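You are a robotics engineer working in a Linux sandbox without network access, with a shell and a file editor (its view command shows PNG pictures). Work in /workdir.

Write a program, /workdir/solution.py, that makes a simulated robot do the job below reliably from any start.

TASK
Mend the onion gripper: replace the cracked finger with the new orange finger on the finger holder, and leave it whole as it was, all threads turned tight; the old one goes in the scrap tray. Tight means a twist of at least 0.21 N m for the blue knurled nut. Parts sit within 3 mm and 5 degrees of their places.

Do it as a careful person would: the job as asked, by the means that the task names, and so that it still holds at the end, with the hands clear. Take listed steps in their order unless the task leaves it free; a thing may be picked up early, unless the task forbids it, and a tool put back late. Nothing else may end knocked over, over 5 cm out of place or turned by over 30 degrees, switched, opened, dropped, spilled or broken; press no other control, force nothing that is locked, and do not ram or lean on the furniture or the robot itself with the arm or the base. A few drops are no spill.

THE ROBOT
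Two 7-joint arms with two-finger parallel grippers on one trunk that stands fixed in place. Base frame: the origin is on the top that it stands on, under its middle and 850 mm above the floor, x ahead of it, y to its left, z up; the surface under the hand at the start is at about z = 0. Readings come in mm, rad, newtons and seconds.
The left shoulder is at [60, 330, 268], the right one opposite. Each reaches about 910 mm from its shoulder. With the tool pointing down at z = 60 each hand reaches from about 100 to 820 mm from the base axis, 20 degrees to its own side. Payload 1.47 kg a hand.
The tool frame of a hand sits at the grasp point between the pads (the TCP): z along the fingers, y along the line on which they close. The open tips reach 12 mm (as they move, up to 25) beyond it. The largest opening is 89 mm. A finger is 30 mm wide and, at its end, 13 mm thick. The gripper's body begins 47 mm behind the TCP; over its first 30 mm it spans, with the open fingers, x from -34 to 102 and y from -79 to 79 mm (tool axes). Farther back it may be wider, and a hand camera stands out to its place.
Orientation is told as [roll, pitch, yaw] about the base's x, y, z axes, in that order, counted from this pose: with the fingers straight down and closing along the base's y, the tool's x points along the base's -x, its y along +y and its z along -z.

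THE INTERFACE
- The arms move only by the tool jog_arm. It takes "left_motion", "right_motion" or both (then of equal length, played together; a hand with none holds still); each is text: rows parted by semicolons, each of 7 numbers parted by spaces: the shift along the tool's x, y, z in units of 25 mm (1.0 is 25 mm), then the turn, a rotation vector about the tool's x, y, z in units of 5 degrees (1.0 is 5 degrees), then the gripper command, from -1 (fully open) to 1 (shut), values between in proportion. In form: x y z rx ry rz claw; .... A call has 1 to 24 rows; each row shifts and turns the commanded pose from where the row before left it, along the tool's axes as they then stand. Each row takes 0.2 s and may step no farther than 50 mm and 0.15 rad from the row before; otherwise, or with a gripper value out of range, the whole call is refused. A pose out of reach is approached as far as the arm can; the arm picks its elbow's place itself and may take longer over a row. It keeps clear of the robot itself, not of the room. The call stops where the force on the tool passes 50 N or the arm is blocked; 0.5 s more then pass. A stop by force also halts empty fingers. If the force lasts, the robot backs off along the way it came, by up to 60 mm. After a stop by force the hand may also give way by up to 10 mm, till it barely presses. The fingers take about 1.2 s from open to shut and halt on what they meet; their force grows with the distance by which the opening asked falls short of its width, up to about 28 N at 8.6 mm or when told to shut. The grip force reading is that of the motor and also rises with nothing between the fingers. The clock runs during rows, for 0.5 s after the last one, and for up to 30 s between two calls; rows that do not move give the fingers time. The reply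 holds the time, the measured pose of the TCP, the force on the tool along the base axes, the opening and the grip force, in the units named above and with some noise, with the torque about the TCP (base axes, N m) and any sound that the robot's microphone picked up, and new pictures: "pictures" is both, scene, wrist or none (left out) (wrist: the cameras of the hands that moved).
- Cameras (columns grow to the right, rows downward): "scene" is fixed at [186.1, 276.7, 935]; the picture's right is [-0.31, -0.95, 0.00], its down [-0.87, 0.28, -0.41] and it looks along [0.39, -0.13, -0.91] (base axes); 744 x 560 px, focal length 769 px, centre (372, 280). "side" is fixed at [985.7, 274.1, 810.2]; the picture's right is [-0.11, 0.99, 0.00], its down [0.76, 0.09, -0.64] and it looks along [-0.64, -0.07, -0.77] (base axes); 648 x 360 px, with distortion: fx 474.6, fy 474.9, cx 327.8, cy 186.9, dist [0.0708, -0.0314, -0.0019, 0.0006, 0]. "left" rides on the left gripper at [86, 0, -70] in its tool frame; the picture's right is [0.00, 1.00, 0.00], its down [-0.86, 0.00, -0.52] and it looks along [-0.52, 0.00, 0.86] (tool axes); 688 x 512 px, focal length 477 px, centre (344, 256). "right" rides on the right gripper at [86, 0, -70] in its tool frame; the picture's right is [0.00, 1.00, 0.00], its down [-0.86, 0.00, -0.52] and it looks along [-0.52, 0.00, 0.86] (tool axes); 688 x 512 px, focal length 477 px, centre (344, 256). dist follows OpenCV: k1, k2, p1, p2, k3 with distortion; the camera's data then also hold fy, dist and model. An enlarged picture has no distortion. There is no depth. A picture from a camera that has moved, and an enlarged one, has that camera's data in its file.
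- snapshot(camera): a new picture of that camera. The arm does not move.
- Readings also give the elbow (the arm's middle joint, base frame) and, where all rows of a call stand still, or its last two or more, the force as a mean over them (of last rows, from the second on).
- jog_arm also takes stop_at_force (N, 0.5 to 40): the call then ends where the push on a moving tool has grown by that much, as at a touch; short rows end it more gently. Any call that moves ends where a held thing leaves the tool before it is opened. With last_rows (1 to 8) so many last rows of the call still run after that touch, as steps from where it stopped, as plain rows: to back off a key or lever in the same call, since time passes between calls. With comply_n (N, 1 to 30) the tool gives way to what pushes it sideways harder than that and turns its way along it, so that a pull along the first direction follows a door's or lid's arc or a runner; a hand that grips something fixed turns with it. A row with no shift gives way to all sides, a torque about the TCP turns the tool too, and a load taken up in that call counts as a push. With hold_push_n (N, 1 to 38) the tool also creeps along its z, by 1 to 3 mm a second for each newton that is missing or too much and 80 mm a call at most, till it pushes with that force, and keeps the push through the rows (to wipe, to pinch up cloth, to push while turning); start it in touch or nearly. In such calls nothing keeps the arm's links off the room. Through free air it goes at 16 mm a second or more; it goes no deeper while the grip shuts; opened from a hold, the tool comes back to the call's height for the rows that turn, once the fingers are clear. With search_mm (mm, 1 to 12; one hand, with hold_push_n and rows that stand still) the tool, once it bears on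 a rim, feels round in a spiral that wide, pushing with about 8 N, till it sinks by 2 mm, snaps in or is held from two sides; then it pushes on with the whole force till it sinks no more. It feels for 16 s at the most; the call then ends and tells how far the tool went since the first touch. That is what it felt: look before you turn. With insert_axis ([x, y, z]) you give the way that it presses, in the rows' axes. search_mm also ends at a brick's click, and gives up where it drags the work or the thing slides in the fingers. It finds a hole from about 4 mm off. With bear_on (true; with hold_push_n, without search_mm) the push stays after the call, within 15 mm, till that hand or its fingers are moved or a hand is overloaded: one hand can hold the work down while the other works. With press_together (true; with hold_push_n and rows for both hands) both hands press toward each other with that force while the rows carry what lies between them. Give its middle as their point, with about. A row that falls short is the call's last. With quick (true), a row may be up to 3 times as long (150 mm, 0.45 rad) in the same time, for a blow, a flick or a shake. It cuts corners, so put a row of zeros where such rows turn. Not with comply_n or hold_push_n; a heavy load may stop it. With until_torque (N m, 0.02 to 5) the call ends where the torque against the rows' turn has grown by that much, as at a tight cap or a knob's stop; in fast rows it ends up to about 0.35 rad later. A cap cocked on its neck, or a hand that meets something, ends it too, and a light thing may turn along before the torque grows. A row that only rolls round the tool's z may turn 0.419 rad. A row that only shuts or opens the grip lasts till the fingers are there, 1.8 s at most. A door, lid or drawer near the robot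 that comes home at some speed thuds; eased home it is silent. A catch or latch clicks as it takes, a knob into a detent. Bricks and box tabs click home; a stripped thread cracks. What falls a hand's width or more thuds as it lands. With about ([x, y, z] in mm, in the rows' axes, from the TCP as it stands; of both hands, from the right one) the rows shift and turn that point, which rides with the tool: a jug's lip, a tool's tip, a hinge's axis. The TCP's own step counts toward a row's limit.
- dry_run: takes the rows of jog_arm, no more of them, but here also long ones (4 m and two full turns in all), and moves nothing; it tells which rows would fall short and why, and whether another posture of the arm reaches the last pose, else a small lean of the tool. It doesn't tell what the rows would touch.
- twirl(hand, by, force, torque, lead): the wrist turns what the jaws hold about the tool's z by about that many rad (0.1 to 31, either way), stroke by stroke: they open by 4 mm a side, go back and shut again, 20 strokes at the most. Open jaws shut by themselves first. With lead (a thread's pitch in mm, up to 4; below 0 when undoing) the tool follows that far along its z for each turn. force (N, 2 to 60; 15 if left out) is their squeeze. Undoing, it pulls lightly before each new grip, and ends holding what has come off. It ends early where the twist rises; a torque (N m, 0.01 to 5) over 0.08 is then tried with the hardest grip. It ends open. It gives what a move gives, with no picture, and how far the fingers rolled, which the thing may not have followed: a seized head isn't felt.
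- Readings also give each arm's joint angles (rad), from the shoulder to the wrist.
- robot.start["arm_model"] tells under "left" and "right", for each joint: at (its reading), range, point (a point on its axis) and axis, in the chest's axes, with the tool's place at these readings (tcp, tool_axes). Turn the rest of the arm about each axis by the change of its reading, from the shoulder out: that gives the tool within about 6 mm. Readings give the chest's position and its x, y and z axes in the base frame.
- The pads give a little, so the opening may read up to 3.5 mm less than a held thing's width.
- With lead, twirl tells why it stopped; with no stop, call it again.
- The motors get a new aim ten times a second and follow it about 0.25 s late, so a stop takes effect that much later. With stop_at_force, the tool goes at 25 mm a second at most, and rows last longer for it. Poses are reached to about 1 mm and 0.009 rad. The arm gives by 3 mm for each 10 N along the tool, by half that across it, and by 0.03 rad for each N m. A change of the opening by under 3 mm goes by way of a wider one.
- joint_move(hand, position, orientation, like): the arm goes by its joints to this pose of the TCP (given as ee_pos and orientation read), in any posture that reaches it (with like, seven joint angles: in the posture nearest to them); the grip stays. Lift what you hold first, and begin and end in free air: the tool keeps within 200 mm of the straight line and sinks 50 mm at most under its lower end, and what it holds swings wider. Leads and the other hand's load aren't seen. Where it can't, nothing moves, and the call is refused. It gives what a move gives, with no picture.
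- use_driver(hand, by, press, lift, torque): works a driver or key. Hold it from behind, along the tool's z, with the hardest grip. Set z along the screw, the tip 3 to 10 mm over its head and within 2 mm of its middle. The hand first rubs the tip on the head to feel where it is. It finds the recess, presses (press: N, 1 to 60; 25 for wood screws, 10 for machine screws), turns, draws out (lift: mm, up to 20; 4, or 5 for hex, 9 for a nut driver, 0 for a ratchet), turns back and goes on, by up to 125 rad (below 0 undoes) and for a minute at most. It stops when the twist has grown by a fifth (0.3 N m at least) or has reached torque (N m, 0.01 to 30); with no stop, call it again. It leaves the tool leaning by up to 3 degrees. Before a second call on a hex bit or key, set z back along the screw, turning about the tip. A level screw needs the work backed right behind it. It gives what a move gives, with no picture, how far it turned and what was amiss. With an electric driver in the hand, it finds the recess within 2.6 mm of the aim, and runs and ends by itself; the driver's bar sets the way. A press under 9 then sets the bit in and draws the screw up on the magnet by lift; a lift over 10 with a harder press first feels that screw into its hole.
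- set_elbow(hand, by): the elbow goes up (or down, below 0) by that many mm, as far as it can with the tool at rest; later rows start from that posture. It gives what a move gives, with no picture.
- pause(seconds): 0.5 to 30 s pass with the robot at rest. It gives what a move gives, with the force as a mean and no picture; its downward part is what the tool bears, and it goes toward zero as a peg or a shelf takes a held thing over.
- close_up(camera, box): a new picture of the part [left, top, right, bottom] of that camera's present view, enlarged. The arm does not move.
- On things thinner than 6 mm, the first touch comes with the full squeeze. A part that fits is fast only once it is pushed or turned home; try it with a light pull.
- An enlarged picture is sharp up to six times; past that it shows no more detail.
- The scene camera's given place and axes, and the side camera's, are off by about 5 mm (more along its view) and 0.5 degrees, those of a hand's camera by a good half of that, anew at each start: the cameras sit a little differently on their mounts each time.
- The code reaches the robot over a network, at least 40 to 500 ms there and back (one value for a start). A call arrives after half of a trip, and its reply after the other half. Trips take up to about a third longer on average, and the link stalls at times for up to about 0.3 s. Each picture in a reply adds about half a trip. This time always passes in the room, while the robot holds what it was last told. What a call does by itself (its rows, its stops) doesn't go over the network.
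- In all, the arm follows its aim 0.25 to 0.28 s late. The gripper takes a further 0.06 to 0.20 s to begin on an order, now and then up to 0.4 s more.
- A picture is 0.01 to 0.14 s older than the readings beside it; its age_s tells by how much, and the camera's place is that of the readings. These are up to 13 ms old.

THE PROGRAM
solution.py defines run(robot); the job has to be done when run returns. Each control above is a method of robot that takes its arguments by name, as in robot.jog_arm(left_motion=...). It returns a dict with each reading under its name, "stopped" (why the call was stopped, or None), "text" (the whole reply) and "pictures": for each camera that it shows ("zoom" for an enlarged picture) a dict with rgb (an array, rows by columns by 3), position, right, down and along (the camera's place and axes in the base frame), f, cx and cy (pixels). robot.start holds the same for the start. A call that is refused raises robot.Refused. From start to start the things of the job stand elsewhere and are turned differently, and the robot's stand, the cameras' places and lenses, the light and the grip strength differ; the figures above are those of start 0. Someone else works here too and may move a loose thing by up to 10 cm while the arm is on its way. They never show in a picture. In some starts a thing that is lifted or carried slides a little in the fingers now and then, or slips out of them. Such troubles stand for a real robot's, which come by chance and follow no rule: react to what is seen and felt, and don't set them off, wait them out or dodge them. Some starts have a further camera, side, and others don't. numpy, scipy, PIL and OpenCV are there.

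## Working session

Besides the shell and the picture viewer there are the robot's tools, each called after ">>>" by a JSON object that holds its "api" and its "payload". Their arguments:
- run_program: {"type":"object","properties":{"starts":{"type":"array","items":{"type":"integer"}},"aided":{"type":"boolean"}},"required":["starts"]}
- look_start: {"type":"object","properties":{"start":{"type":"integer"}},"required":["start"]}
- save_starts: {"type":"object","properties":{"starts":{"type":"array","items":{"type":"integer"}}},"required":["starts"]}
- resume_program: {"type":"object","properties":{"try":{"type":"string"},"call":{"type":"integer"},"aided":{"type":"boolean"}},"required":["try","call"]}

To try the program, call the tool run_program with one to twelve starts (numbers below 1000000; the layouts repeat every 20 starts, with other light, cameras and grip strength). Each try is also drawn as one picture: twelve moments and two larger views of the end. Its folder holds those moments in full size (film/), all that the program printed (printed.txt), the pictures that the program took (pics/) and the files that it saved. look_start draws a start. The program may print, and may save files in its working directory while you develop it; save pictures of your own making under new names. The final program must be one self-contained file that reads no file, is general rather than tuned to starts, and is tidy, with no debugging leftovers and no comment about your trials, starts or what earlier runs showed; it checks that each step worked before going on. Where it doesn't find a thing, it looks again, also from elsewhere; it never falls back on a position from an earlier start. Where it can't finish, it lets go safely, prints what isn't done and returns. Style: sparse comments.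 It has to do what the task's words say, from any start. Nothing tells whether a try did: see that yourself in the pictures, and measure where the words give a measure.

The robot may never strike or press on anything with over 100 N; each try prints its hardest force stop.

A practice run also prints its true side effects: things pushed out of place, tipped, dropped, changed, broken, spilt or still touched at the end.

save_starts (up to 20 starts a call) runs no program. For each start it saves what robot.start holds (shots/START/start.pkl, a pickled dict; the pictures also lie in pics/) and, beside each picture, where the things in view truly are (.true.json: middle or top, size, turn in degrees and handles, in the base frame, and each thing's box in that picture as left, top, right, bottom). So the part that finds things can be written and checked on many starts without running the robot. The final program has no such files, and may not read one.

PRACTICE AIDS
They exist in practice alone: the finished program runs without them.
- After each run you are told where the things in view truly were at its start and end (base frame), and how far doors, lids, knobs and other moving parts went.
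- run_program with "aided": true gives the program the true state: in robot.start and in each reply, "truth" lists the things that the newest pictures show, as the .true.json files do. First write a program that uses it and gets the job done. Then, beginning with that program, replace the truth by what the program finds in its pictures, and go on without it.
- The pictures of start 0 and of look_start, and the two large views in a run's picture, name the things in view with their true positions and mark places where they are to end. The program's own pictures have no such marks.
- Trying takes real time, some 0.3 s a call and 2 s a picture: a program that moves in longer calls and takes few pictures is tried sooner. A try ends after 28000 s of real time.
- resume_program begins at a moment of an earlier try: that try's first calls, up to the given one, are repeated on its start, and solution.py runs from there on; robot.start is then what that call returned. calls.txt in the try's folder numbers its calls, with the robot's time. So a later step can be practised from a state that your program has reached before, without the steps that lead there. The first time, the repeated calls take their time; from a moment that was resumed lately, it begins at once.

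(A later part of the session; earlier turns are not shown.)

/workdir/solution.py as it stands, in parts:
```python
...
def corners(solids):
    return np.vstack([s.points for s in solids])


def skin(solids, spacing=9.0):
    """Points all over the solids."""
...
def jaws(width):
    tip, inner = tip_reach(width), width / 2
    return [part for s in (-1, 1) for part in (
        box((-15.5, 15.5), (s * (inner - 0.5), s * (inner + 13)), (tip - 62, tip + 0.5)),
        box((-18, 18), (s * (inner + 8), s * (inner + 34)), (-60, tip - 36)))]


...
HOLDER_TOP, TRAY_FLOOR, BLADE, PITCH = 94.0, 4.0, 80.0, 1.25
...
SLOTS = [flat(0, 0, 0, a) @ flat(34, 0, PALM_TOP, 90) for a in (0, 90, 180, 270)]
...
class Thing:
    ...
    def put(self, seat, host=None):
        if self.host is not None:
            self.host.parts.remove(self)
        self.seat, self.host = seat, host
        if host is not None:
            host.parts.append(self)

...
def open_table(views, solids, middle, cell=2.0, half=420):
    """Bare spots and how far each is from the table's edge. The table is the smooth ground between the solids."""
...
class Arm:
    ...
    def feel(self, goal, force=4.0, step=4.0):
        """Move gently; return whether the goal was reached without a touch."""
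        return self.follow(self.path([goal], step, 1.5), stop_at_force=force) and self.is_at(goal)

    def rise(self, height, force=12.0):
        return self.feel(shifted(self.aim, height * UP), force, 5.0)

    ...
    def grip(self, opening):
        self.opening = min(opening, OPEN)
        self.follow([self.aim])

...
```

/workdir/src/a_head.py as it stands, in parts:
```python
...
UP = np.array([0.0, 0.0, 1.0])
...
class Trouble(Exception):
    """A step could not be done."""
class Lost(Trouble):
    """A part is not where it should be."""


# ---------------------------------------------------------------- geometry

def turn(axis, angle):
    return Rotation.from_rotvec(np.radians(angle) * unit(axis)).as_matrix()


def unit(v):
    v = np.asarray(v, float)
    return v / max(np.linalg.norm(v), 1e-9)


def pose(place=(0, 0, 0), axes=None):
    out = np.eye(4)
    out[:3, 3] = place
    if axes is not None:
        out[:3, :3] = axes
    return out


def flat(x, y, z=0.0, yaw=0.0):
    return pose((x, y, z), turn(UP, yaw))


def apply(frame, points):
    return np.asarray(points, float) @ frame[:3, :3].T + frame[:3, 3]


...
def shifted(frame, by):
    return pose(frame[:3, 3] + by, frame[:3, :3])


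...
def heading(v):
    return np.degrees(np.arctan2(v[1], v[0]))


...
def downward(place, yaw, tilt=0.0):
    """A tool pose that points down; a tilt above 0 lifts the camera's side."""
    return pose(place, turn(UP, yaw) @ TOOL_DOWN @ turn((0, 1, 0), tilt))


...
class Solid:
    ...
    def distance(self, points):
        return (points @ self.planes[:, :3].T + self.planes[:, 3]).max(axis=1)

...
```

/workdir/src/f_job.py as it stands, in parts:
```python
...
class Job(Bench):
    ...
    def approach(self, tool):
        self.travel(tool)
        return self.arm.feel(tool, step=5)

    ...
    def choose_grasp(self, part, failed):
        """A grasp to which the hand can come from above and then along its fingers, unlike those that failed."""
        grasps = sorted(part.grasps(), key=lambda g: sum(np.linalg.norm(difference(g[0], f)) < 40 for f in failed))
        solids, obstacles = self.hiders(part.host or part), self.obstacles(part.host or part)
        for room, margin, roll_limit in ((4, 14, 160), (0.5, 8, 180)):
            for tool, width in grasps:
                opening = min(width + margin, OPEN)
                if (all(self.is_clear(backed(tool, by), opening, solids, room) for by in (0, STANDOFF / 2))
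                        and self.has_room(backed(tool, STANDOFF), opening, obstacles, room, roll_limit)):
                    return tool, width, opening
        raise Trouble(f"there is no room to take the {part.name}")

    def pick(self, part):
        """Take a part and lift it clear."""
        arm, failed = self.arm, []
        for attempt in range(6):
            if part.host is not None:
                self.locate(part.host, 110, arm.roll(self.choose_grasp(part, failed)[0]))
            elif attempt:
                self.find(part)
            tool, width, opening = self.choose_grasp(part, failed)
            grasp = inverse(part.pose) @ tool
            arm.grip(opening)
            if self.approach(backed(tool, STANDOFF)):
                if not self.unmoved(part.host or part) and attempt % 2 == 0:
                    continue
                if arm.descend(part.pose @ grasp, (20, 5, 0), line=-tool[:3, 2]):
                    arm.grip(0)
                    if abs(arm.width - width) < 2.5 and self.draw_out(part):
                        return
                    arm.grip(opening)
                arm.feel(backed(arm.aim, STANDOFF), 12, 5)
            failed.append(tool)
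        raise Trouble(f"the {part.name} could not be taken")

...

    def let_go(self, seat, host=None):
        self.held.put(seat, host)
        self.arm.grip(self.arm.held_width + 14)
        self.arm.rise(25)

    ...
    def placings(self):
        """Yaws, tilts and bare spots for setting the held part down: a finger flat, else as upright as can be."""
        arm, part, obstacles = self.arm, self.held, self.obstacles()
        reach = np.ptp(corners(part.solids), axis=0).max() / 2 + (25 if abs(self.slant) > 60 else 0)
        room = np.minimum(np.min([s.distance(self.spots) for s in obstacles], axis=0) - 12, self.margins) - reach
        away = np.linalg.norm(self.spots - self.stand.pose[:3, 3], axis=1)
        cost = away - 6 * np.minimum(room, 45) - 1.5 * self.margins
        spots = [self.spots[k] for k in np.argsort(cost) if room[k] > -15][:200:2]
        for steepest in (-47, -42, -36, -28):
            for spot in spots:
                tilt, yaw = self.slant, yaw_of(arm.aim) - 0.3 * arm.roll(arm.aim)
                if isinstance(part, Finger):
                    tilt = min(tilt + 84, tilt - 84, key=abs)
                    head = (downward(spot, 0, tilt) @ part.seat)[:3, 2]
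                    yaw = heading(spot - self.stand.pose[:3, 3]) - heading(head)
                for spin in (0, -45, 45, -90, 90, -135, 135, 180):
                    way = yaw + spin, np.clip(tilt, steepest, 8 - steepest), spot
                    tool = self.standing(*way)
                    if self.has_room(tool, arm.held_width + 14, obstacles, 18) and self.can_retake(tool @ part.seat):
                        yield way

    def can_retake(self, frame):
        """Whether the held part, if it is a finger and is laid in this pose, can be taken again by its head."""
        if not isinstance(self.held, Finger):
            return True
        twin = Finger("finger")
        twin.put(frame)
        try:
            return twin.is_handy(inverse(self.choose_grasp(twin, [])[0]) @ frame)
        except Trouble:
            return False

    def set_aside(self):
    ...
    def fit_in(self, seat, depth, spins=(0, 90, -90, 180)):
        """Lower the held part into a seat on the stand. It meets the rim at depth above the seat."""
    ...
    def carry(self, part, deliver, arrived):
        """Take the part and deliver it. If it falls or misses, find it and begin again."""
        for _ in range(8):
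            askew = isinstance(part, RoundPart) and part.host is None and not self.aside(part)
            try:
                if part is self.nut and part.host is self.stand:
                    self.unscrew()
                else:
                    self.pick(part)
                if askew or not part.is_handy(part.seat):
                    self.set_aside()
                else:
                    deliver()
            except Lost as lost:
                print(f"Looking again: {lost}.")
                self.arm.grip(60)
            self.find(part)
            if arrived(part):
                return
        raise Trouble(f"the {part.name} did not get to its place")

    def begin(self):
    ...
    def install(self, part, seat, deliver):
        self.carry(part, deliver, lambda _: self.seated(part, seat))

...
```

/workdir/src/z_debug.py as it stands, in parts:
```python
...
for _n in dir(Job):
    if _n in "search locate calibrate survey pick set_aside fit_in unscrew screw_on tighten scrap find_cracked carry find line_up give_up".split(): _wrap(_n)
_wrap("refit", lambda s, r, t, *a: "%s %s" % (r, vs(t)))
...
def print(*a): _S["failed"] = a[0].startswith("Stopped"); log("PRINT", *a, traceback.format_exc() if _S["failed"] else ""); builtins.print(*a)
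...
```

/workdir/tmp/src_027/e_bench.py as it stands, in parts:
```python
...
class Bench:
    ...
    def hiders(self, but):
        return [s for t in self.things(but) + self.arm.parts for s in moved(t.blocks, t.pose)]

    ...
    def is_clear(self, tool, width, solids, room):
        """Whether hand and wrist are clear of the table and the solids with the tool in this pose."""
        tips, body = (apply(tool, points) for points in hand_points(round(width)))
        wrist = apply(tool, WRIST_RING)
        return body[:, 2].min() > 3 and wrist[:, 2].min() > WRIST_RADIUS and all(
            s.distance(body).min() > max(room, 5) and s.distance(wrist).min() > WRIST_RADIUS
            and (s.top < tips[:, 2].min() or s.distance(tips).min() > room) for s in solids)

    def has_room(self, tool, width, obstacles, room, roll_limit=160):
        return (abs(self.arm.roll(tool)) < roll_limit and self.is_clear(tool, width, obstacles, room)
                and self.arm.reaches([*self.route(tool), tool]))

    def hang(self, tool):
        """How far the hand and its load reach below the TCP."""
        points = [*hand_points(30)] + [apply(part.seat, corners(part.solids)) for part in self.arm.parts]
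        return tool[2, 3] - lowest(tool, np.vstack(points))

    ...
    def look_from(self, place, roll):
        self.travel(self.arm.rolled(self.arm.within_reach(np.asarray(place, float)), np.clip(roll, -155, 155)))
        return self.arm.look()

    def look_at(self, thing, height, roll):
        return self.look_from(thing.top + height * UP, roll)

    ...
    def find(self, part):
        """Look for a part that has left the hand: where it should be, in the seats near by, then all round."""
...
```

>>> {"api": "run_program", "payload": {"starts": [140,141,142,143,144,145,146,147,150,156], "aided": true}}

```text
start 140: the program ran to its end; ended at 792 s after 382 calls; force stops 0; side effects: none; picture: runs/032_start140/film.png
truly, at the start (base frame, mm): onion gripper middle [537.0, 365.0, 77.0], turned 161.0 degrees; orange finger middle [531.0, 350.0, 76.0], turned 161.0 degrees; orange finger middle [575.0, 371.0, 76.0], turned -109.0 degrees; orange finger middle [510.0, 393.0, 76.0], turned -109.0 degrees; orange finger middle [435.0, 195.0, 62.0], turned 70.0 degrees; round cover middle [542.0, 382.0, 132.0], turned 161.0 degrees; blue knurled nut middle [543.0, 382.0, 149.0], turned 161.0 degrees; cracked finger middle [554.0, 414.0, 76.0], turned 161.0 degrees; grip scrap top [594.0, 69.0, 4.0], turned 69.0 degrees; onion middle [266.0, 496.0, 36.0], turned 0.0 degrees; onion middle [258.0, 417.0, 31.0], turned 0.0 degrees; scrap tray middle [594.0, 69.0, 13.0], turned 69.0 degrees; finger holder middle [435.0, 195.0, 47.0], turned 70.0 degrees; onion middle [250.0, 20.0, 31.0], turned 0.0 degrees; onion middle [124.0, 510.0, 33.0], turned 0.0 degrees
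truly, at the end (base frame, mm): onion gripper middle [537.0, 365.0, 77.0], turned 161.0 degrees; orange finger middle [531.0, 350.0, 76.0], turned 161.0 degrees; orange finger middle [575.0, 371.0, 76.0], turned -109.0 degrees; orange finger middle [510.0, 393.0, 76.0], turned -109.0 degrees; orange finger middle [554.0, 414.0, 76.0], turned 161.0 degrees; round cover middle [543.0, 382.0, 132.0], turned 161.0 degrees; blue knurled nut middle [543.0, 382.0, 149.0], turned 69.0 degrees; cracked finger middle [596.0, 75.0, 11.0], turned -22.0 degrees; grip scrap top [594.0, 69.0, 4.0], turned 69.0 degrees; finger holder middle [435.0, 195.0, 47.0], turned 70.0 degrees; onion middle [258.0, 417.0, 31.0], turned 0.0 degrees; onion middle [266.0, 496.0, 36.0], turned 0.0 degrees; onion middle [240.0, -310.0, 36.0], turned 0.0 degrees; scrap tray middle [594.0, 69.0, 13.0], turned 69.0 degrees
Looking again: the new finger slipped out of the jaws.
The onion gripper is mended.

start 141: the program ran to its end; ended at 446 s after 228 calls; force stops 0; side effects: none; picture: runs/032_start141/film.png
truly, at the start (base frame, mm): onion gripper middle [456.0, 298.0, 77.0], turned 171.0 degrees; orange finger middle [454.0, 281.0, 76.0], turned 171.0 degrees; orange finger middle [493.0, 310.0, 76.0], turned -99.0 degrees; orange finger middle [425.0, 320.0, 76.0], turned -99.0 degrees; orange finger middle [475.0, 81.0, 62.0], turned 59.0 degrees; round cover middle [459.0, 315.0, 132.0], turned 172.0 degrees; blue knurled nut middle [459.0, 315.0, 149.0], turned 171.0 degrees; cracked finger middle [464.0, 348.0, 76.0], turned 171.0 degrees; grip scrap top [589.0, 128.0, 4.0], turned 89.0 degrees; finger holder middle [475.0, 81.0, 47.0], turned 59.0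 degrees; onion middle [216.0, 446.0, 36.0], turned 0.0 degrees; onion middle [208.0, 367.0, 31.0], turned 0.0 degrees; onion middle [200.0, -30.0, 31.0], turned 0.0 degrees; scrap tray middle [589.0, 128.0, 13.0], turned 89.0 degrees
truly, at the end (base frame, mm): onion gripper middle [456.0, 298.0, 77.0], turned 172.0 degrees; orange finger middle [453.0, 282.0, 76.0], turned 172.0 degrees; orange finger middle [492.0, 311.0, 76.0], turned -98.0 degrees; orange finger middle [425.0, 320.0, 76.0], turned -98.0 degrees; orange finger middle [499.0, 191.0, 7.0], turned 76.0 degrees; round cover middle [498.0, -86.0, 9.0], turned 147.0 degrees; blue knurled nut middle [587.0, 262.0, 8.0], turned 164.0 degrees; cracked finger middle [587.0, 128.0, 11.0], turned -2.0 degrees; grip scrap top [589.0, 127.0, 4.0], turned 89.0 degrees; finger holder middle [475.0, 81.0, 47.0], turned 59.0 degrees; scrap tray middle [589.0, 127.0, 13.0], turned 89.0 degrees; onion middle [190.0, -360.0, 36.0], turned 0.0 degrees; onion middle [200.0, -30.0, 31.0], turned 0.0 degrees
Looking again: the new finger slipped out of the jaws.
Stopped: there is no room to take the new finger. Not done: fit the new finger, put the cover back, screw the nut on, tighten the nut.

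start 142: the program ran to its end; ended at 1038 s after 571 calls; force stops 0; side effects: none; picture: runs/032_start142/film.png
truly, at the start (base frame, mm): onion gripper middle [480.0, 361.0, 77.0], turned -177.0 degrees; orange finger middle [481.0, 345.0, 76.0], turned -177.0 degrees; orange finger middle [513.0, 381.0, 76.0], turned -87.0 degrees; orange finger middle [445.0, 377.0, 76.0], turned -87.0 degrees; orange finger middle [583.0, 193.0, 62.0], turned 51.0 degrees; round cover middle [479.0, 379.0, 132.0], turned -177.0 degrees; blue knurled nut middle [479.0, 379.0, 149.0], turned -177.0 degrees; cracked finger middle [477.0, 412.0, 76.0], turned -177.0 degrees; grip scrap top [620.0, 353.0, 4.0], turned 95.0 degrees; onion middle [266.0, 496.0, 36.0], turned 0.0 degrees; onion middle [258.0, 417.0, 31.0], turned 0.0 degrees; onion middle [124.0, 510.0, 33.0], turned 0.0 degrees; onion middle [250.0, 20.0, 31.0], turned 0.0 degrees; scrap tray middle [620.0, 353.0, 13.0], turned 95.0 degrees; finger holder middle [583.0, 193.0, 47.0], turned 51.0 degrees
truly, at the end (base frame, mm): onion gripper middle [480.0, 361.0, 77.0], turned -176.0 degrees; orange finger middle [481.0, 345.0, 76.0], turned -176.0 degrees; orange finger middle [513.0, 381.0, 76.0], turned -86.0 degrees; orange finger middle [445.0, 376.0, 76.0], turned -86.0 degrees; orange finger middle [476.0, 413.0, 76.0], turned -176.0 degrees; round cover middle [478.0, 379.0, 132.0], turned -101.0 degrees; blue knurled nut middle [479.0, 379.0, 149.0], turned 11.0 degrees; cracked finger middle [620.0, 359.0, 11.0], turned 5.0 degrees; grip scrap top [620.0, 353.0, 4.0], turned 95.0 degrees; onion middle [258.0, 417.0, 31.0], turned 0.0 degrees; onion middle [266.0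, 496.0, 36.0], turned 0.0 degrees; scrap tray middle [620.0, 353.0, 13.0], turned 95.0 degrees; finger holder middle [584.0, 193.0, 47.0], turned 53.0 degrees; onion middle [240.0, -310.0, 36.0], turned 0.0 degrees; onion middle [124.0, 510.0, 33.0], turned 0.0 degrees
Looking again: the nut slipped out of the jaws.
Looking again: the cover slipped out of the jaws.
Looking again: the new finger slipped out of the jaws.
Looking again: the cover slipped out of the jaws.
Looking again: the nut slipped out of the jaws.
The onion gripper is mended.

start 143: the program ran to its end; ended at 664 s after 354 calls; force stops 0; side effects: none; picture: runs/032_start143/film.png
truly, at the start (base frame, mm): onion gripper middle [551.0, 359.0, 77.0], turned -176.0 degrees; orange finger middle [552.0, 343.0, 76.0], turned -176.0 degrees; orange finger middle [584.0, 379.0, 76.0], turned -86.0 degrees; orange finger middle [516.0, 374.0, 76.0], turned -86.0 degrees; orange finger middle [500.0, 155.0, 62.0], turned 86.0 degrees; round cover middle [549.0, 376.0, 132.0], turned -175.0 degrees; blue knurled nut middle [550.0, 376.0, 149.0], turned -176.0 degrees; cracked finger middle [547.0, 410.0, 76.0], turned -176.0 degrees; grip scrap top [547.0, 18.0, 4.0], turned 120.0 degrees; onion middle [258.0, 417.0, 31.0], turned 0.0 degrees; onion middle [266.0, 496.0, 36.0], turned 0.0 degrees; finger holder middle [500.0, 155.0, 47.0], turned 86.0 degrees; scrap tray middle [547.0, 18.0, 13.0], turned 120.0 degrees; onion middle [250.0, 20.0, 31.0], turned 0.0 degrees
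truly, at the end (base frame, mm): onion gripper middle [551.0, 359.0, 77.0], turned -176.0 degrees; orange finger middle [552.0, 343.0, 76.0], turned -176.0 degrees; orange finger middle [583.0, 379.0, 76.0], turned -86.0 degrees; orange finger middle [516.0, 374.0, 76.0], turned -86.0 degrees; orange finger middle [547.0, 411.0, 76.0], turned -176.0 degrees; round cover middle [550.0, 377.0, 132.0], turned -176.0 degrees; blue knurled nut middle [549.0, 377.0, 149.0], turned 1.0 degrees; cracked finger middle [546.0, 25.0, 11.0], turned 29.0 degrees; grip scrap top [547.0, 18.0, 4.0], turned 120.0 degrees; finger holder middle [500.0, 155.0, 47.0], turned 86.0 degrees; onion middle [258.0, 417.0, 31.0], turned 0.0 degrees; onion middle [266.0, 496.0, 36.0], turned 0.0 degrees; onion middle [240.0, -310.0, 36.0], turned 0.0 degrees
The onion gripper is mended.

start 144: the program ran to its end; ended at 791 s after 478 calls; force stops 0; side effects: none; picture: runs/032_start144/film.png
truly, at the start (base frame, mm): onion gripper middle [503.0, 354.0, 77.0], turned -172.0 degrees; orange finger middle [505.0, 338.0, 76.0], turned -172.0 degrees; orange finger middle [534.0, 376.0, 76.0], turned -82.0 degrees; orange finger middle [467.0, 366.0, 76.0], turned -82.0 degrees; orange finger middle [472.0, 210.0, 62.0], turned 79.0 degrees; round cover middle [500.0, 371.0, 132.0], turned -172.0 degrees; blue knurled nut middle [500.0, 371.0, 149.0], turned -172.0 degrees; cracked finger middle [496.0, 405.0, 76.0], turned -172.0 degrees; grip scrap top [531.0, 57.0, 4.0], turned 72.0 degrees; onion middle [266.0, 496.0, 36.0], turned 0.0 degrees; onion middle [258.0, 417.0, 31.0], turned 0.0 degrees; onion middle [124.0, 510.0, 33.0], turned 0.0 degrees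; onion middle [250.0, 20.0, 31.0], turned 0.0 degrees; finger holder middle [472.0, 210.0, 47.0], turned 79.0 degrees
truly, at the end (base frame, mm): onion gripper middle [503.0, 354.0, 77.0], turned -172.0 degrees; orange finger middle [505.0, 338.0, 76.0], turned -172.0 degrees; orange finger middle [534.0, 376.0, 76.0], turned -82.0 degrees; orange finger middle [467.0, 366.0, 76.0], turned -82.0 degrees; orange finger middle [495.0, 405.0, 76.0], turned -171.0 degrees; round cover middle [500.0, 372.0, 132.0], turned -170.0 degrees; blue knurled nut middle [500.0, 371.0, 149.0], turned 17.0 degrees; cracked finger middle [532.0, 61.0, 11.0], turned -19.0 degrees; grip scrap top [531.0, 57.0, 4.0], turned 72.0 degrees; finger holder middle [472.0, 210.0, 47.0], turned 79.0 degrees; onion middle [258.0, 417.0, 31.0], turned 0.0 degrees; onion middle [240.0, -310.0, 36.0], turned 0.0 degrees; onion middle [266.0, 496.0, 36.0], turned 0.0 degrees; scrap tray middle [531.0, 57.0, 13.0], turned 72.0 degrees
Looking again: the nut slipped out of the jaws.
Looking again: the new finger slipped out of the jaws.
Looking again: the cover slipped out of the jaws.
The onion gripper is mended.

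start 145: the program ran to its end; ended at 695 s after 400 calls; force stops 0; side effects: none; picture: runs/032_start145/film.png
truly, at the start (base frame, mm): onion gripper middle [573.0, 380.0, 77.0], turned 177.0 degrees; orange finger middle [572.0, 363.0, 76.0], turned 177.0 degrees; orange finger middle [608.0, 395.0, 76.0], turned -93.0 degrees; orange finger middle [540.0, 399.0, 76.0], turned -93.0 degrees; orange finger middle [518.0, 140.0, 62.0], turned 69.0 degrees; round cover middle [574.0, 397.0, 132.0], turned 177.0 degrees; blue knurled nut middle [574.0, 397.0, 149.0], turned 177.0 degrees; cracked finger middle [576.0, 431.0, 76.0], turned 177.0 degrees; grip scrap top [640.0, 142.0, 4.0], turned 84.0 degrees; finger holder middle [518.0, 140.0, 47.0], turned 69.0 degrees; onion middle [250.0, 20.0, 31.0], turned 0.0 degrees; onion middle [266.0, 496.0, 36.0], turned 0.0 degrees; onion middle [258.0, 417.0, 31.0], turned 0.0 degrees; scrap tray middle [640.0, 142.0, 13.0], turned 84.0 degrees; onion middle [124.0, 510.0, 33.0], turned 0.0 degrees
truly, at the end (base frame, mm): onion gripper middle [572.0, 381.0, 77.0], turned 178.0 degrees; orange finger middle [571.0, 364.0, 76.0], turned 178.0 degrees; orange finger middle [607.0, 397.0, 76.0], turned -92.0 degrees; orange finger middle [539.0, 400.0, 76.0], turned -92.0 degrees; orange finger middle [574.0, 433.0, 76.0], turned 178.0 degrees; round cover middle [573.0, 399.0, 132.0], turned -179.0 degrees; blue knurled nut middle [573.0, 398.0, 149.0], turned -71.0 degrees; cracked finger middle [639.0, 140.0, 11.0], turned 174.0 degrees; grip scrap top [640.0, 142.0, 4.0], turned 84.0 degrees; finger holder middle [518.0, 140.0, 47.0], turned 69.0 degrees; scrap tray middle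 [640.0, 142.0, 13.0], turned 84.0 degrees; onion middle [240.0, -310.0, 36.0], turned 0.0 degrees; onion middle [258.0, 417.0, 31.0], turned 0.0 degrees; onion middle [266.0, 496.0, 36.0], turned 0.0 degrees
Looking again: the cover slipped out of the jaws.
Looking again: the cracked finger slipped out of the jaws.
The onion gripper is mended.

start 146: the program ran to its end; ended at 814 s after 412 calls; force stops 0; side effects: none; picture: runs/032_start146/film.png
truly, at the start (base frame, mm): onion gripper middle [475.0, 350.0, 77.0], turned 170.0 degrees; orange finger middle [472.0, 333.0, 76.0], turned 170.0 degrees; orange finger middle [512.0, 361.0, 76.0], turned -100.0 degrees; orange finger middle [445.0, 372.0, 76.0], turned -100.0 degrees; orange finger middle [503.0, 141.0, 62.0], turned 103.0 degrees; round cover middle [478.0, 367.0, 132.0], turned 170.0 degrees; blue knurled nut middle [478.0, 367.0, 149.0], turned 170.0 degrees; cracked finger middle [484.0, 400.0, 76.0], turned 170.0 degrees; grip scrap top [597.0, -16.0, 4.0], turned 72.0 degrees; onion middle [266.0, 496.0, 36.0], turned 0.0 degrees; onion middle [258.0, 417.0, 31.0], turned 0.0 degrees; onion middle [250.0, 20.0, 31.0], turned 0.0 degrees; onion middle [124.0, 510.0, 33.0], turned 0.0 degrees; finger holder middle [503.0, 141.0, 47.0], turned 103.0 degrees; scrap tray middle [597.0, -16.0, 13.0], turned 72.0 degrees
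truly, at the end (base frame, mm): onion gripper middle [475.0, 350.0, 77.0], turned 171.0 degrees; orange finger middle [472.0, 334.0, 76.0], turned 171.0 degrees; orange finger middle [511.0, 362.0, 76.0], turned -99.0 degrees; orange finger middle [444.0, 373.0, 76.0], turned -99.0 degrees; orange finger middle [483.0, 402.0, 76.0], turned 171.0 degrees; round cover middle [478.0, 368.0, 132.0], turned 170.0 degrees; blue knurled nut middle [477.0, 368.0, 149.0], turned -140.0 degrees; cracked finger middle [596.0, -14.0, 11.0], turned -17.0 degrees; grip scrap top [597.0, -16.0, 4.0], turned 72.0 degrees; finger holder middle [503.0, 141.0, 47.0], turned 103.0 degrees; onion middle [258.0, 417.0, 31.0], turned 0.0 degrees; onion middle [266.0, 496.0, 36.0], turned 0.0 degrees; onion middle [240.0, -310.0, 36.0], turned 0.0 degrees
Looking again: the nut slipped out of the jaws.
The onion gripper is mended.

start 147: the program ran to its end; ended at 640 s after 320 calls; force stops 0; side effects: none; picture: runs/032_start147/film.png
truly, at the start (base frame, mm): onion gripper middle [514.0, 364.0, 77.0], turned 164.0 degrees; orange finger middle [510.0, 348.0, 76.0], turned 164.0 degrees; orange finger middle [552.0, 371.0, 76.0], turned -106.0 degrees; orange finger middle [486.0, 390.0, 76.0], turned -106.0 degrees; orange finger middle [511.0, 122.0, 62.0], turned 130.0 degrees; round cover middle [519.0, 381.0, 132.0], turned 164.0 degrees; blue knurled nut middle [519.0, 381.0, 149.0], turned 164.0 degrees; cracked finger middle [528.0, 413.0, 76.0], turned 164.0 degrees; grip scrap top [615.0, 29.0, 4.0], turned 97.0 degrees; finger holder middle [511.0, 122.0, 47.0], turned 130.0 degrees; onion middle [266.0, 496.0, 36.0], turned 0.0 degrees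; onion middle [258.0, 417.0, 31.0], turned 0.0 degrees; scrap tray middle [615.0, 29.0, 13.0], turned 97.0 degrees; onion middle [250.0, 20.0, 31.0], turned 0.0 degrees; onion middle [124.0, 510.0, 33.0], turned 0.0 degrees
truly, at the end (base frame, mm): onion gripper middle [513.0, 366.0, 77.0], turned 165.0 degrees; orange finger middle [509.0, 349.0, 76.0], turned 166.0 degrees; orange finger middle [551.0, 374.0, 76.0], turned -105.0 degrees; orange finger middle [527.0, 416.0, 76.0], turned 165.0 degrees; round cover middle [517.0, 382.0, 133.0], turned 164.0 degrees; blue knurled nut middle [560.0, 269.0, 15.0], turned -67.0 degrees; cracked finger middle [616.0, 35.0, 11.0], turned 6.0 degrees; grip scrap top [615.0, 29.0, 4.0], turned 97.0 degrees; finger holder middle [511.0, 122.0, 47.0], turned 130.0 degrees; scrap tray middle [615.0, 29.0, 13.0], turned 97.0 degrees; onion middle [240.0, -310.0, 36.0], turned 0.0 degrees
Looking again: the cover slipped out of the jaws.
Looking again: the cover slipped out of the jaws.
Looking again: the nut slipped out of the jaws.
Stopped: there is no room to take the nut. Not done: screw the nut on, tighten the nut.

start 150: the program ran to its end; ended at 731 s after 251 calls; force stops 0; side effects: grip worn on the floor; grip worn was dropped, not set down; picture: runs/032_start150/film.png
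truly, at the start (base frame, mm): onion gripper middle [595.0, 353.0, 77.0], turned 175.0 degrees; orange finger middle [593.0, 336.0, 76.0], turned 175.0 degrees; orange finger middle [630.0, 367.0, 76.0], turned -95.0 degrees; orange finger middle [562.0, 373.0, 76.0], turned -95.0 degrees; orange finger middle [465.0, 262.0, 62.0], turned 100.0 degrees; round cover middle [596.0, 371.0, 132.0], turned 174.0 degrees; blue knurled nut middle [596.0, 370.0, 149.0], turned 175.0 degrees; cracked finger middle [599.0, 404.0, 76.0], turned 175.0 degrees; grip scrap top [538.0, 34.0, 4.0], turned 128.0 degrees; scrap tray middle [538.0, 34.0, 13.0], turned 128.0 degrees; onion middle [250.0, 20.0, 31.0], turned 0.0 degrees; onion middle [266.0, 496.0, 36.0], turned 0.0 degrees; onion middle [258.0, 417.0, 31.0], turned 0.0 degrees; finger holder middle [465.0, 262.0, 47.0], turned 100.0 degrees
truly, at the end (base frame, mm): onion gripper middle [594.0, 353.0, 77.0], turned 175.0 degrees; orange finger middle [593.0, 336.0, 76.0], turned 175.0 degrees; orange finger middle [630.0, 367.0, 76.0], turned -95.0 degrees; orange finger middle [562.0, 373.0, 76.0], turned -95.0 degrees; orange finger middle [465.0, 262.0, 62.0], turned 100.0 degrees; round cover middle [623.0, 119.0, 9.0], turned 146.0 degrees; blue knurled nut middle [583.0, 209.0, 8.0], turned -158.0 degrees; cracked finger middle [1281.0, 278.0, -838.0], turned -55.0 degrees; grip scrap top [538.0, 34.0, 4.0], turned 128.0 degrees; finger holder middle [465.0, 262.0, 47.0], turned 100.0 degrees; scrap tray middle [538.0, 34.0, 13.0], turned 128.0 degrees; onion middle [240.0, -310.0, 36.0], turned 0.0 degrees; onion middle [250.0, 20.0, 31.0], turned 0.0 degrees
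Looking again: the cracked finger slipped out of the jaws.
Stopped: the cracked finger was not found. Not done: scrap the cracked finger, fit the new finger, put the cover back, screw the nut on, tighten the nut.

start 156: the program ran to its end; ended at 220 s after 127 calls; force stops 0; side effects: none; picture: runs/032_start156/film.png
truly, at the start (base frame, mm): onion gripper middle [497.0, 342.0, 77.0], turned 179.0 degrees; orange finger middle [497.0, 325.0, 76.0], turned 179.0 degrees; orange finger middle [531.0, 359.0, 76.0], turned -90.0 degrees; orange finger middle [463.0, 359.0, 76.0], turned -91.0 degrees; orange finger middle [525.0, 116.0, 62.0], turned 121.0 degrees; round cover middle [497.0, 359.0, 132.0], turned 179.0 degrees; blue knurled nut middle [497.0, 359.0, 149.0], turned 179.0 degrees; cracked finger middle [497.0, 393.0, 76.0], turned 179.0 degrees; grip scrap top [643.0, 70.0, 4.0], turned 89.0 degrees; onion middle [266.0, 496.0, 36.0], turned 0.0 degrees; onion middle [258.0, 417.0, 31.0], turned 0.0 degrees; finger holder middle [525.0, 116.0, 47.0], turned 121.0 degrees; onion middle [250.0, 20.0, 31.0], turned 0.0 degrees; onion middle [124.0, 510.0, 33.0], turned 0.0 degrees; scrap tray middle [643.0, 70.0, 13.0], turned 89.0 degrees
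truly, at the end (base frame, mm): onion gripper middle [496.0, 343.0, 77.0], turned -179.0 degrees; orange finger middle [496.0, 326.0, 76.0], turned -179.0 degrees; orange finger middle [529.0, 360.0, 76.0], turned -89.0 degrees; orange finger middle [461.0, 360.0, 76.0], turned -89.0 degrees; orange finger middle [525.0, 116.0, 62.0], turned 121.0 degrees; round cover middle [495.0, 360.0, 133.0], turned 180.0 degrees; blue knurled nut middle [569.0, 349.0, 17.0], turned 31.0 degrees; grip scrap top [643.0, 70.0, 4.0], turned 89.0 degrees; finger holder middle [525.0, 116.0, 47.0], turned 121.0 degrees; onion middle [240.0, -310.0, 36.0], turned 0.0 degrees; scrap tray middle [643.0, 70.0, 13.0], turned 89.0 degrees
Looking again: the nut slipped out of the jaws.
Stopped: there is no room to take the nut. Not done: take the nut off, take the cover off, find the cracked finger, scrap the cracked finger, fit the new finger, put the cover back, screw the nut on, tighten the nut.
```

```bash
cd /workdir && for s in 141 147 156; do echo == $s; grep -v " \. " runs/032_start$s/log.txt | grep -B7 "PRINT Stopped" | cut -c1-190; done; echo == 150; n=$(grep -n "slipped" runs/032_start150/log.txt | head -1 | cut -d: -f1); sed -n "$((n-9)),$((n+1))p" runs/032_start150/log.txt | cut -c1-220; ls runs/032_start141/pics | tail -12 | grep png; ls runs/032_start147/pics | tail -12 | grep png; ls runs/032_start156/pics | tail -12 | grep png
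```

```text
== 141
 392.8 #204     measure share 0.55 False new finger [529.6 183.0 10.6 y76 l84.2] err [-0.4 -0.5  0.4] true yaw 76.0 tilt 84
 398.4 #208     measure share 0.50 False new finger [468.6 202.0 12.2 y-107 l92.1] err [0.1 1.5 6.3] true yaw 76.0 tilt 84
 403.9 #212     measure share 0.45 False new finger [469.0 201.2 14.7 y-107 l88.2] err [0.5 0.4 6.7] true yaw 76.0 tilt 84
 403.9 #212     spot share 0.45 False new finger [437.4 163.7 9.9 y99 l84.0] err [-93.1 -32.3  -0.5] true yaw 76.0 tilt 84
 425.3 #218     measure share 0.82 True new finger [530.0 182.9 10.0 y76 l84.5] err [ 0.1 -0.5 -0.1] true yaw 76.0 tilt 84
 425.3 #218     spot share 0.82 True new finger [530.0 182.9 10.0 y76 l84.5] err [ 0.1 -0.5 -0.1] true yaw 76.0 tilt 84
 425.3 #218   > pick new finger
 425.3 #218  PRINT Stopped: there is no room to take the new finger. Not done: fit the new finger, put the cover back, screw the nut on, tighten the nut. Traceback (most recent call last):
== 147
 593.8 #299   PRINT Looking again: the nut slipped out of the jaws. 
 595.6 #300   > find nut
 601.3 #304    measure share 0.25 False nut [556.9 248.6 0.0 y4 l0.0] err [ -3.1 -20.4  -7. ] true yaw -67.0 tilt 90
 601.3 #304    > search nut
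 621.0 #311     measure share 0.99 True nut [554.2 266.0 14.4 y113 l90.0] err [ 1.6  0.1 -0.6] true yaw -67.0 tilt 90
 621.0 #311     spot share 0.99 True nut [554.2 266.0 14.4 y113 l90.0] err [ 1.6  0.1 -0.6] true yaw -67.0 tilt 90
 621.0 #311   > pick nut
 621.0 #311  PRINT Stopped: there is no room to take the nut. Not done: screw the nut on, tighten the nut. Traceback (most recent call last):
== 156
 175.7 #106    measure share 0.00 False nut [615.8 368.8 0.0 y60 l0.0] err [46.8 19.8 -9. ] true yaw 31.0 tilt 130
 175.7 #106    > search nut
 191.3 #112     measure share 0.88 False nut [565.8 344.9 14.6 y60 l180.0] err [ -3.2  -4.1 -10.4] true yaw 31.0 tilt 130
 199.6 #116     measure share 0.83 True nut [579.2 350.8 14.4 y-83 l90.0] err [ 2.3  0.8 -2.6] true yaw 31.0 tilt 130
 199.6 #116     spot share 0.83 True nut [579.2 350.8 14.4 y-83 l90.0] err [ 2.3  0.8 -2.6] true yaw 31.0 tilt 130
 199.6 #116   > pick nut
 199.6 #117    dry: left hand would fall short: row 4, 5 (row 4: joint 1 at its end (1 is at the shoulder); short by 22.0 mm and 0.506 rad; no clear posture reaches the l
 199.6 #117  PRINT Stopped: there is no room to take the nut. Not done: take the nut off, take the cover off, find the cracked finger, scrap the cracked finger, fit the new finger, put the c
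== 150
 321.9 #151      . jog_a l {'stop_at_force': 4.0} [598.8, 403.5, 139.5] [ -0.2  -0.1 -94.7] F [0.1, 0.0, 0.2] Tz -0.01 w 42.0 j6 1.0 j7 1.593 el 516 
 323.4 #152      . jog_a l {'stop_at_force': 4.0} [598.5, 405.0, 135.1] [ -0.2  -0.1 -94.7] F [0.3, 0.4, 0.7] Tz -0.01 w 42.0 j6 1.0 j7 1.593 el 516 
 325.2 #153      . jog_a l  [598.4, 404.9, 135.3] [ -0.2  -0.1 -94.7] F [0.1, -0.4, 0.2] Tz 0.01 w 28.0 j6 1.0 j7 1.593 el 516 
 330.3 #154      . jog_a l {'stop_at_force': 12.0} [598.3, 404.6, 231.6] [ -0.2  -0.1 -94.7] F [-0.6, 0.3, 1.2] Tz 0.02 w 28.0 j6 1.2 j7 1.517 el 534 
 330.3 #154   > scrap
 330.3 #155    check_hold share 0.91 held [1.2 -0.3 -28.0 y-89 l0.3] cracked finger [597.8 403.4 203.6 y176 l0.3] err [-0.3 -0.5 -0.4] true yaw 175.0 tilt 0
 330.3 #155    > locate scrap tray
 330.3 #156     FORCED DROP of cracked finger
 336.2 #157       . jog_a l  [592.5, 366.0, 285.0] [ -0.1  -0.1 -98.8] F [0.6, -1.2, 1.5] Tz -0.02 w 0.2 j6 1.3 j7 1.491 el 539 ['heard: thud']
 336.2 #157   PRINT Looking again: the cracked finger slipped out of the jaws. 
 338.2 #158     . jog_a l  [592.4, 366.0, 285.0] [ -0.1  -0.1 -98.7] F [-0.2, -0.2, 0.4] Tz -0.02 w 59.7 j6 1.3 j7 1.491 el 539 
251_left.png
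253_left.png
255_left.png
262_left.png
265_left.png
266_scene.png
350_left.png
352_left.png
354_left.png
360_left.png
363_left.png
364_scene.png
136_left.png
138_left.png
141_left.png
149_left.png
152_left.png
153_scene.png
```

```bash
cd /workdir && python3 - <<'EOF'
import cv2, numpy as np
ims=[cv2.imread(p) for p in ["runs/032_start141/pics/253_left.png","runs/032_start141/pics/255_left.png","runs/032_start147/pics/352_left.png","runs/032_start147/pics/354_left.png","runs/032_start156/pics/138_left.png","runs/032_start156/pics/141_left.png"]]
ims=[cv2.resize(i,(516,384)) for i in ims]
cv2.imwrite("tmp/m.png", np.vstack([np.hstack(ims[0::2]), np.hstack(ims[1::2])]))
EOF
grep -h "refit.*onion gripper\|refit.*holder\|refit.*tray" runs/032_start141/log.txt | awk '{k=$7; l[k]=$0} END{for(k in l) print l[k]}' | cut -c1-130; grep -h "refit.*onion gripper\|refit.*holder\|refit.*tray" runs/032_start147/log.txt | awk '{k=$7; l[k]=$0} END{for(k in l) print l[k]}' | cut -c1-130;  grep -h "refit.*onion gripper\|refit.*holder\|refit.*tray" runs/032_start156/log.txt | awk '{k=$7; l[k]=$0} END{for(k in l) print l[k]}' | cut -c1-130; ls t*.py; cat dev.py | head -40
```

```text
 308.5 #164    refit share 0.75 True scrap tray [588.3 128.0 0.0 y89 l0.0] err [-0.7 -0.  -0. ] true yaw 89.0 tilt 0
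 336.1 #180    refit share 1.00 True finger holder [475.2 80.1 0.0 y59 l0.0] err [ 0.2 -0.9 -0. ] true yaw 59.0 tilt 0
 274.2 #149    refit share 0.84 True onion gripper [458.1 315.0 0.0 y82 l0.0] err [-0.4 -0.3 -0.5] true yaw 172.0 tilt 0
 368.2 #190    refit share 0.76 True scrap tray [615.7 30.2 0.0 y97 l0.0] err [ 0.7  1.2 -0. ] true yaw 97.0 tilt 0
 399.3 #207    refit share 1.00 True finger holder [511.3 122.7 0.0 y130 l0.0] err [0.3 0.7 0. ] true yaw 130.0 tilt 0
 563.5 #284    refit share 0.65 True onion gripper [517.6 382.8 0.0 y75 l0.0] err [ 0.1 -0.1 -0.5] true yaw 165.0 tilt 0
  49.6 #18   refit share 0.90 True scrap tray [643.9 69.0 0.0 y89 l0.0] err [ 0.9 -1.  -0. ] true yaw 89.0 tilt 0
  49.6 #18   refit share 0.99 True finger holder [525.3 115.8 0.0 y120 l0.0] err [ 0.3 -0.2  0. ] true yaw 121.0 tilt 0
 155.2 #92    refit share 0.82 True onion gripper [495.6 359.8 0.0 y91 l0.0] err [-0.2 -0.7 -0.5] true yaw -179.0 tilt 0
t1.py
t10.py
t11.py
t12.py
t12b.py
t13.py
t14.py
t15.py
t2.py
t3.py
t4.py
t5.py
t6.py
t7.py
t8.py
t9.py
tools_truth.py
import glob,pickle,json,sys
src=''.join(open(f).read() for f in sorted(glob.glob('/workdir/src/[a-y]_*.py')))
exec(compile(src,'solution','exec'))
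np.set_printoptions(precision=2,suppress=True,linewidth=170)
def tool_pose(p,o): return pose(p,Rotation.from_euler('xyz',o).as_matrix()@TOOL_DOWN)
def draw(view,items,scale=2,box_=None,allsil=True):
    im=cv2.resize(np.clip(view.rgb,0,255).astype(np.uint8)[...,::-1],None,fx=scale,fy=scale,interpolation=cv2.INTER_CUBIC).copy()
    for solids,frame in items:
        for s in solids:
            px=(view.project(apply(frame,s.points))+.5)*scale-.5
            h=cv2.convexHull(px.astype(np.float32))
            cv2.polylines(im,[np.round(h*16).astype(np.int32)],True,(0,255,0) if s.tint else (255,0,255),1,cv2.LINE_AA,4)
    if box_: im=im[box_[1]*scale:box_[3]*scale,box_[0]*scale:box_[2]*scale]
    return im
def sheet(path,ims,cols,size=None):
    if size: ims=[cv2.resize(i,size,interpolation=cv2.INTER_AREA) for i in ims]
    h=max(i.shape[0] for i in ims);w=max(i.shape[1] for i in ims)
    ims=[cv2.copyMakeBorder(i,0,h-i.shape[0],0,w-i.shape[1],0) for i in ims]
    while len(ims)%cols: ims.append(ims[0]*0)
    cv2.imwrite(path,np.vstack([np.hstack(ims[i:i+cols]) for i in range(0,len(ims),cols)]))
def truth(T,name): return [t for t in T if t['name']==name]
def mkview(s,mount=None):
    p=dict(s['pic']); p['rgb']=cv2.imdecode(p['rgb'],1)
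    return View(p,s['mount'] if mount is None else mount,tool_pose(s['pos'],s['ori']),s['width'])
def shots(run): return pickle.load(open(f'/workdir/runs/{run}/shots.pkl','rb'))
class R: start=pickle.load(open('/workdir/shots/0/start.pkl','rb'))
```

View /workdir/tmp/m.png

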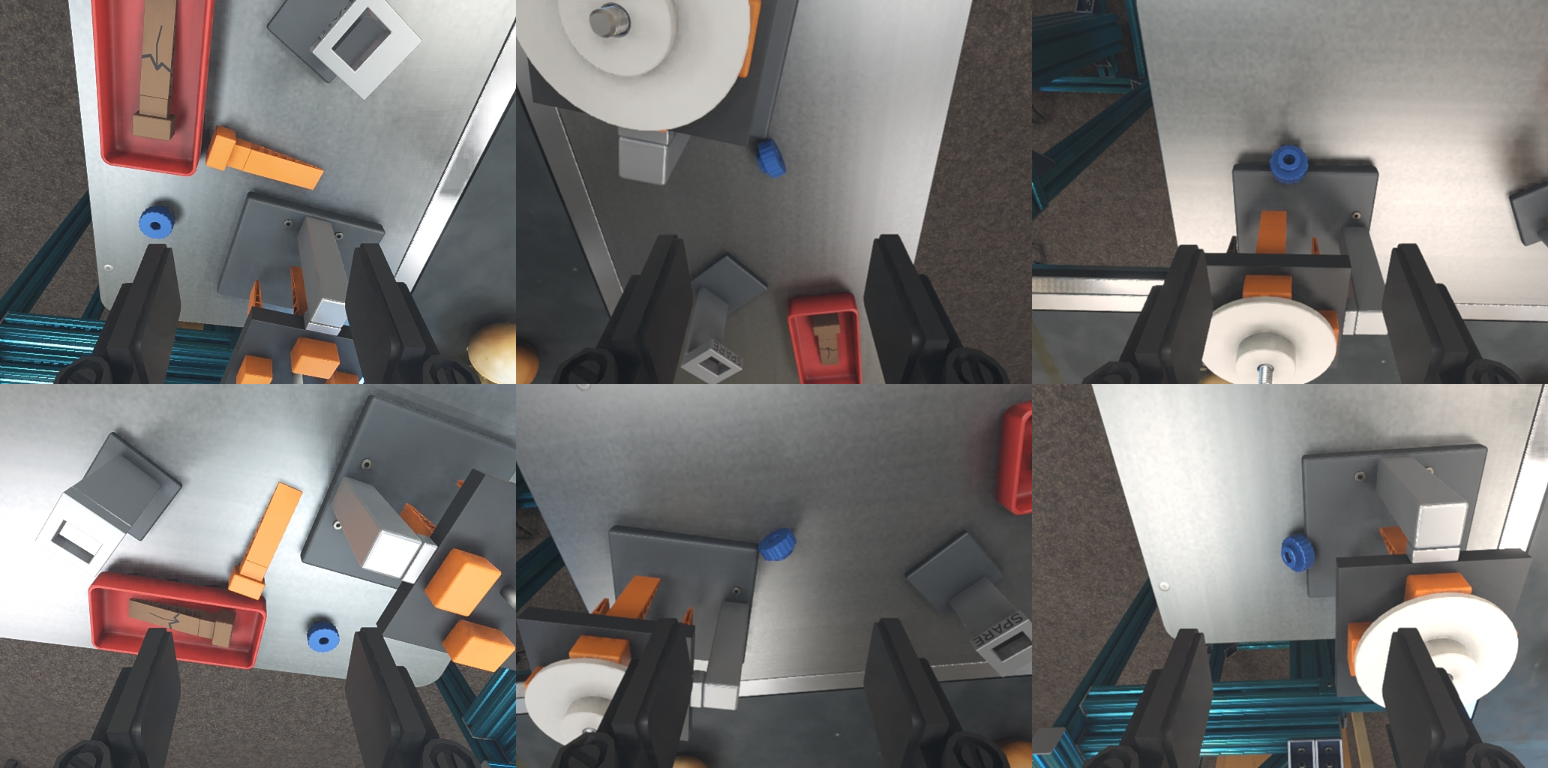

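```bash
cd /workdir && python3 - <<'EOF'
def sub(path, old, new):
    s = open(path).read()
    assert s.count(old) == 1, (path, old, s.count(old))
    open(path, "w").write(s.replace(old, new))

sub("src/a_head.py", '''    """A part is not where it should be."""
''', '''    """A part is not where it should be."""


class Cramped(Trouble):
    """A part can't be taken where it is."""
''')
sub("src/f_job.py", '''raise Trouble(f"there is no room to take the {part.name}")''', '''raise Cramped(f"there is no room to take the {part.name}")''')
sub("src/f_job.py", '''raise Trouble(f"the {part.name} could not be taken")''', '''raise Cramped(f"the {part.name} could not be taken")''')
sub("src/f_job.py", '''        except Trouble:
            return False
''', '''        except Cramped:
            return False
''')
sub("src/f_job.py", '''    def let_go(self, seat, host=None):''', '''    def drag_out(self, part):
        """Set the shut jaws on a part that lies low and draw it toward open table; return whether there was a way."""
        arm, solids, obstacles = self.arm, self.hiders(part), self.obstacles(part)
        points, tips = apply(part.pose, skin(part.solids, 4)), corners(jaws(0))
        top = points[points[:, 2] > points[:, 2].max() - 2].mean(axis=0)
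        ways = (self.spots - top) * (1, 1, 0)
        cost = np.linalg.norm(ways, axis=1) - 3 * np.minimum(self.room_at_spots(obstacles), 50)
        for way in ways[np.argsort(cost)[:120:4]]:
            pull = 45 * unit(way)
            if min(s.distance(points + k * pull).min() for s in solids for k in (0.3, 0.6, 1)) < -1:
                continue
            for tilt, spin in ((t, s) for t in (0, 20, 35, 50) for s in (0, 180, 90, -90)):
                tool = pose(axes=turn(np.cross(UP, way), tilt)) @ downward((0, 0, 0), heading(way) + spin)
                edge = apply(tool, tips)
                tool = shifted(tool, top - edge[edge[:, 2] < edge[:, 2].min() + 1].mean(axis=0))
                if (all(self.is_clear(shifted(tool, k * pull - 3 * UP), 0, solids, 2) for k in (0, 0.5, 1))
                        and self.has_room(shifted(tool, 15 * UP), 0, obstacles, 2)):
                    arm.grip(0)
                    if self.approach(shifted(tool, 15 * UP)) and not arm.feel(shifted(tool, -12 * UP), 2, 1.5):
                        arm.feel(shifted(arm.aim, pull - UP), 10)
                    arm.rise(25)
                    arm.grip(60)
                    part.put(shifted(part.pose, pull))
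                    return True
        return False

    def let_go(self, seat, host=None):''')
sub("src/f_job.py", '''        room = np.minimum(np.min([s.distance(self.spots) for s in obstacles], axis=0) - 12, self.margins) - reach
''', '''        room = self.room_at_spots(obstacles) - reach
''')
sub("src/e_bench.py", '''    def hang(self, tool):''', '''    def room_at_spots(self, obstacles):
        return np.minimum(np.min([s.distance(self.spots) for s in obstacles], axis=0) - 12, self.margins)

    def hang(self, tool):''')
sub("src/f_job.py", '''                self.arm.grip(60)
            self.find(part)
''', '''                self.arm.grip(60)
            except Cramped:
                if part.bottom > 20 or not self.drag_out(part):
                    raise
            self.find(part)
''')
sub("src/z_debug.py", '"search locate', '"drag_out search locate')
EOF
cat > tmp/resume_test.py <<'EOF'

def _run(robot):
    j = Job(robot); x = robot.start["left_ee_pos"]; t = robot.start["t"]
    case = CASE
    if case == 141:
        j.stand.put(flat(458.1, 315, 0, 82)); j.holder.put(flat(475.2, 80.1, 0, 59)); j.tray.put(flat(588.3, 128, 0, 89))
        j.nut.put(flat(587, 262)); j.cover.put(flat(498, -86)); j.old = j.fingers[0]; j.old.name = "cracked finger"; j.old.put(flat(587, 160, 4, 0) @ j.old.rests[0])
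        j.slot = SLOTS[0]; part = j.new; part.put(flat(530, 183, 0, 76) @ part.rests[0])
        go = lambda: j.install(j.new, j.slot, lambda: j.fit_in(j.slot, BLADE, (0, 180)))
    else:
        if case == 147:
            j.stand.put(flat(517.6, 382.8, 0, 75)); j.holder.put(flat(511.3, 122.7, 0, 130)); j.tray.put(flat(615.7, 30.2, 0, 97)); j.new.put(None)
            j.nut.put(flat(560, 269))
        else:
            j.stand.put(flat(495.6, 359.8, 0, 91)); j.holder.put(flat(525.3, 115.8, 0, 120)); j.tray.put(flat(643.9, 69, 0, 89))
            j.nut.put(flat(569, 349))
        part = j.nut
        go = lambda: j.carry(j.nut, j.set_aside, j.aside)
    middle = np.mean([t.top for t in (j.stand, j.holder, j.tray)], axis=0) * (1, 1, 0)
    views = [j.look_at(j.stand, 200, 85)] + [j.look_from(middle + (0, -90, 350), roll) for roll in (85, -70)]
    j.spots, j.margins = open_table(views, j.hiders(None), middle)
    j.find(part)
    go()
    builtins.print("done")
EOF
sed -i 's/^DROP = .*/DROP = 0.0/' src/z_debug.py
cat > mk.sh <<'EOF'
#!/bin/bash
cd /workdir; ./build.sh >/dev/null; echo "CASE = $1" >> solution.py; cat tmp/resume_test.py >> solution.py
EOF
chmod +x mk.sh; ./mk.sh 156; tail -3 runs/032_start156/calls.txt; sed -n 112,118p runs/032_start156/calls.txt
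```

```text
125 219.6 s jog_arm
126 219.7 s snapshot
127 219.9 s snapshot
112 191.5 s snapshot
113 196.0 s jog_arm
114 196.2 s snapshot
115 199.6 s jog_arm
116 199.7 s snapshot
117 203.3 s dry_run
118 204.5 s jog_arm
```

>>> {"api": "resume_program", "payload": {"try": "032_start156", "call": 114, "aided": true}}

```text
start 156: the program ran to its end; ended at 622 s after 209 calls; force stops 0; side effects: none; picture: runs/033_start156/film.png
truly, at the start (base frame, mm): onion gripper middle [497.0, 342.0, 77.0], turned 179.0 degrees; orange finger middle [497.0, 325.0, 76.0], turned 179.0 degrees; orange finger middle [531.0, 359.0, 76.0], turned -90.0 degrees; orange finger middle [463.0, 359.0, 76.0], turned -91.0 degrees; orange finger middle [525.0, 116.0, 62.0], turned 121.0 degrees; round cover middle [497.0, 359.0, 132.0], turned 179.0 degrees; blue knurled nut middle [497.0, 359.0, 149.0], turned 179.0 degrees; cracked finger middle [497.0, 393.0, 76.0], turned 179.0 degrees; grip scrap top [643.0, 70.0, 4.0], turned 89.0 degrees; onion middle [266.0, 496.0, 36.0], turned 0.0 degrees; onion middle [258.0, 417.0, 31.0], turned 0.0 degrees; finger holder middle [525.0, 116.0, 47.0], turned 121.0 degrees; onion middle [250.0, 20.0, 31.0], turned 0.0 degrees; onion middle [124.0, 510.0, 33.0], turned 0.0 degrees; scrap tray middle [643.0, 70.0, 13.0], turned 89.0 degrees
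truly, at the end (base frame, mm): onion gripper middle [495.0, 343.0, 77.0], turned -179.0 degrees; orange finger middle [496.0, 326.0, 76.0], turned -179.0 degrees; orange finger middle [530.0, 361.0, 76.0], turned -89.0 degrees; orange finger middle [525.0, 116.0, 62.0], turned 121.0 degrees; round cover middle [495.0, 360.0, 133.0], turned 180.0 degrees; blue knurled nut middle [575.0, 215.0, 8.0], turned -169.0 degrees; grip scrap top [643.0, 70.0, 4.0], turned 89.0 degrees; finger holder middle [525.0, 116.0, 47.0], turned 121.0 degrees; scrap tray middle [643.0, 70.0, 13.0], turned 89.0 degrees; onion middle [240.0, -310.0, 36.0], turned 0.0 degrees; onion middle [250.0, 20.0, 31.0], turned 0.0 degrees
done
```

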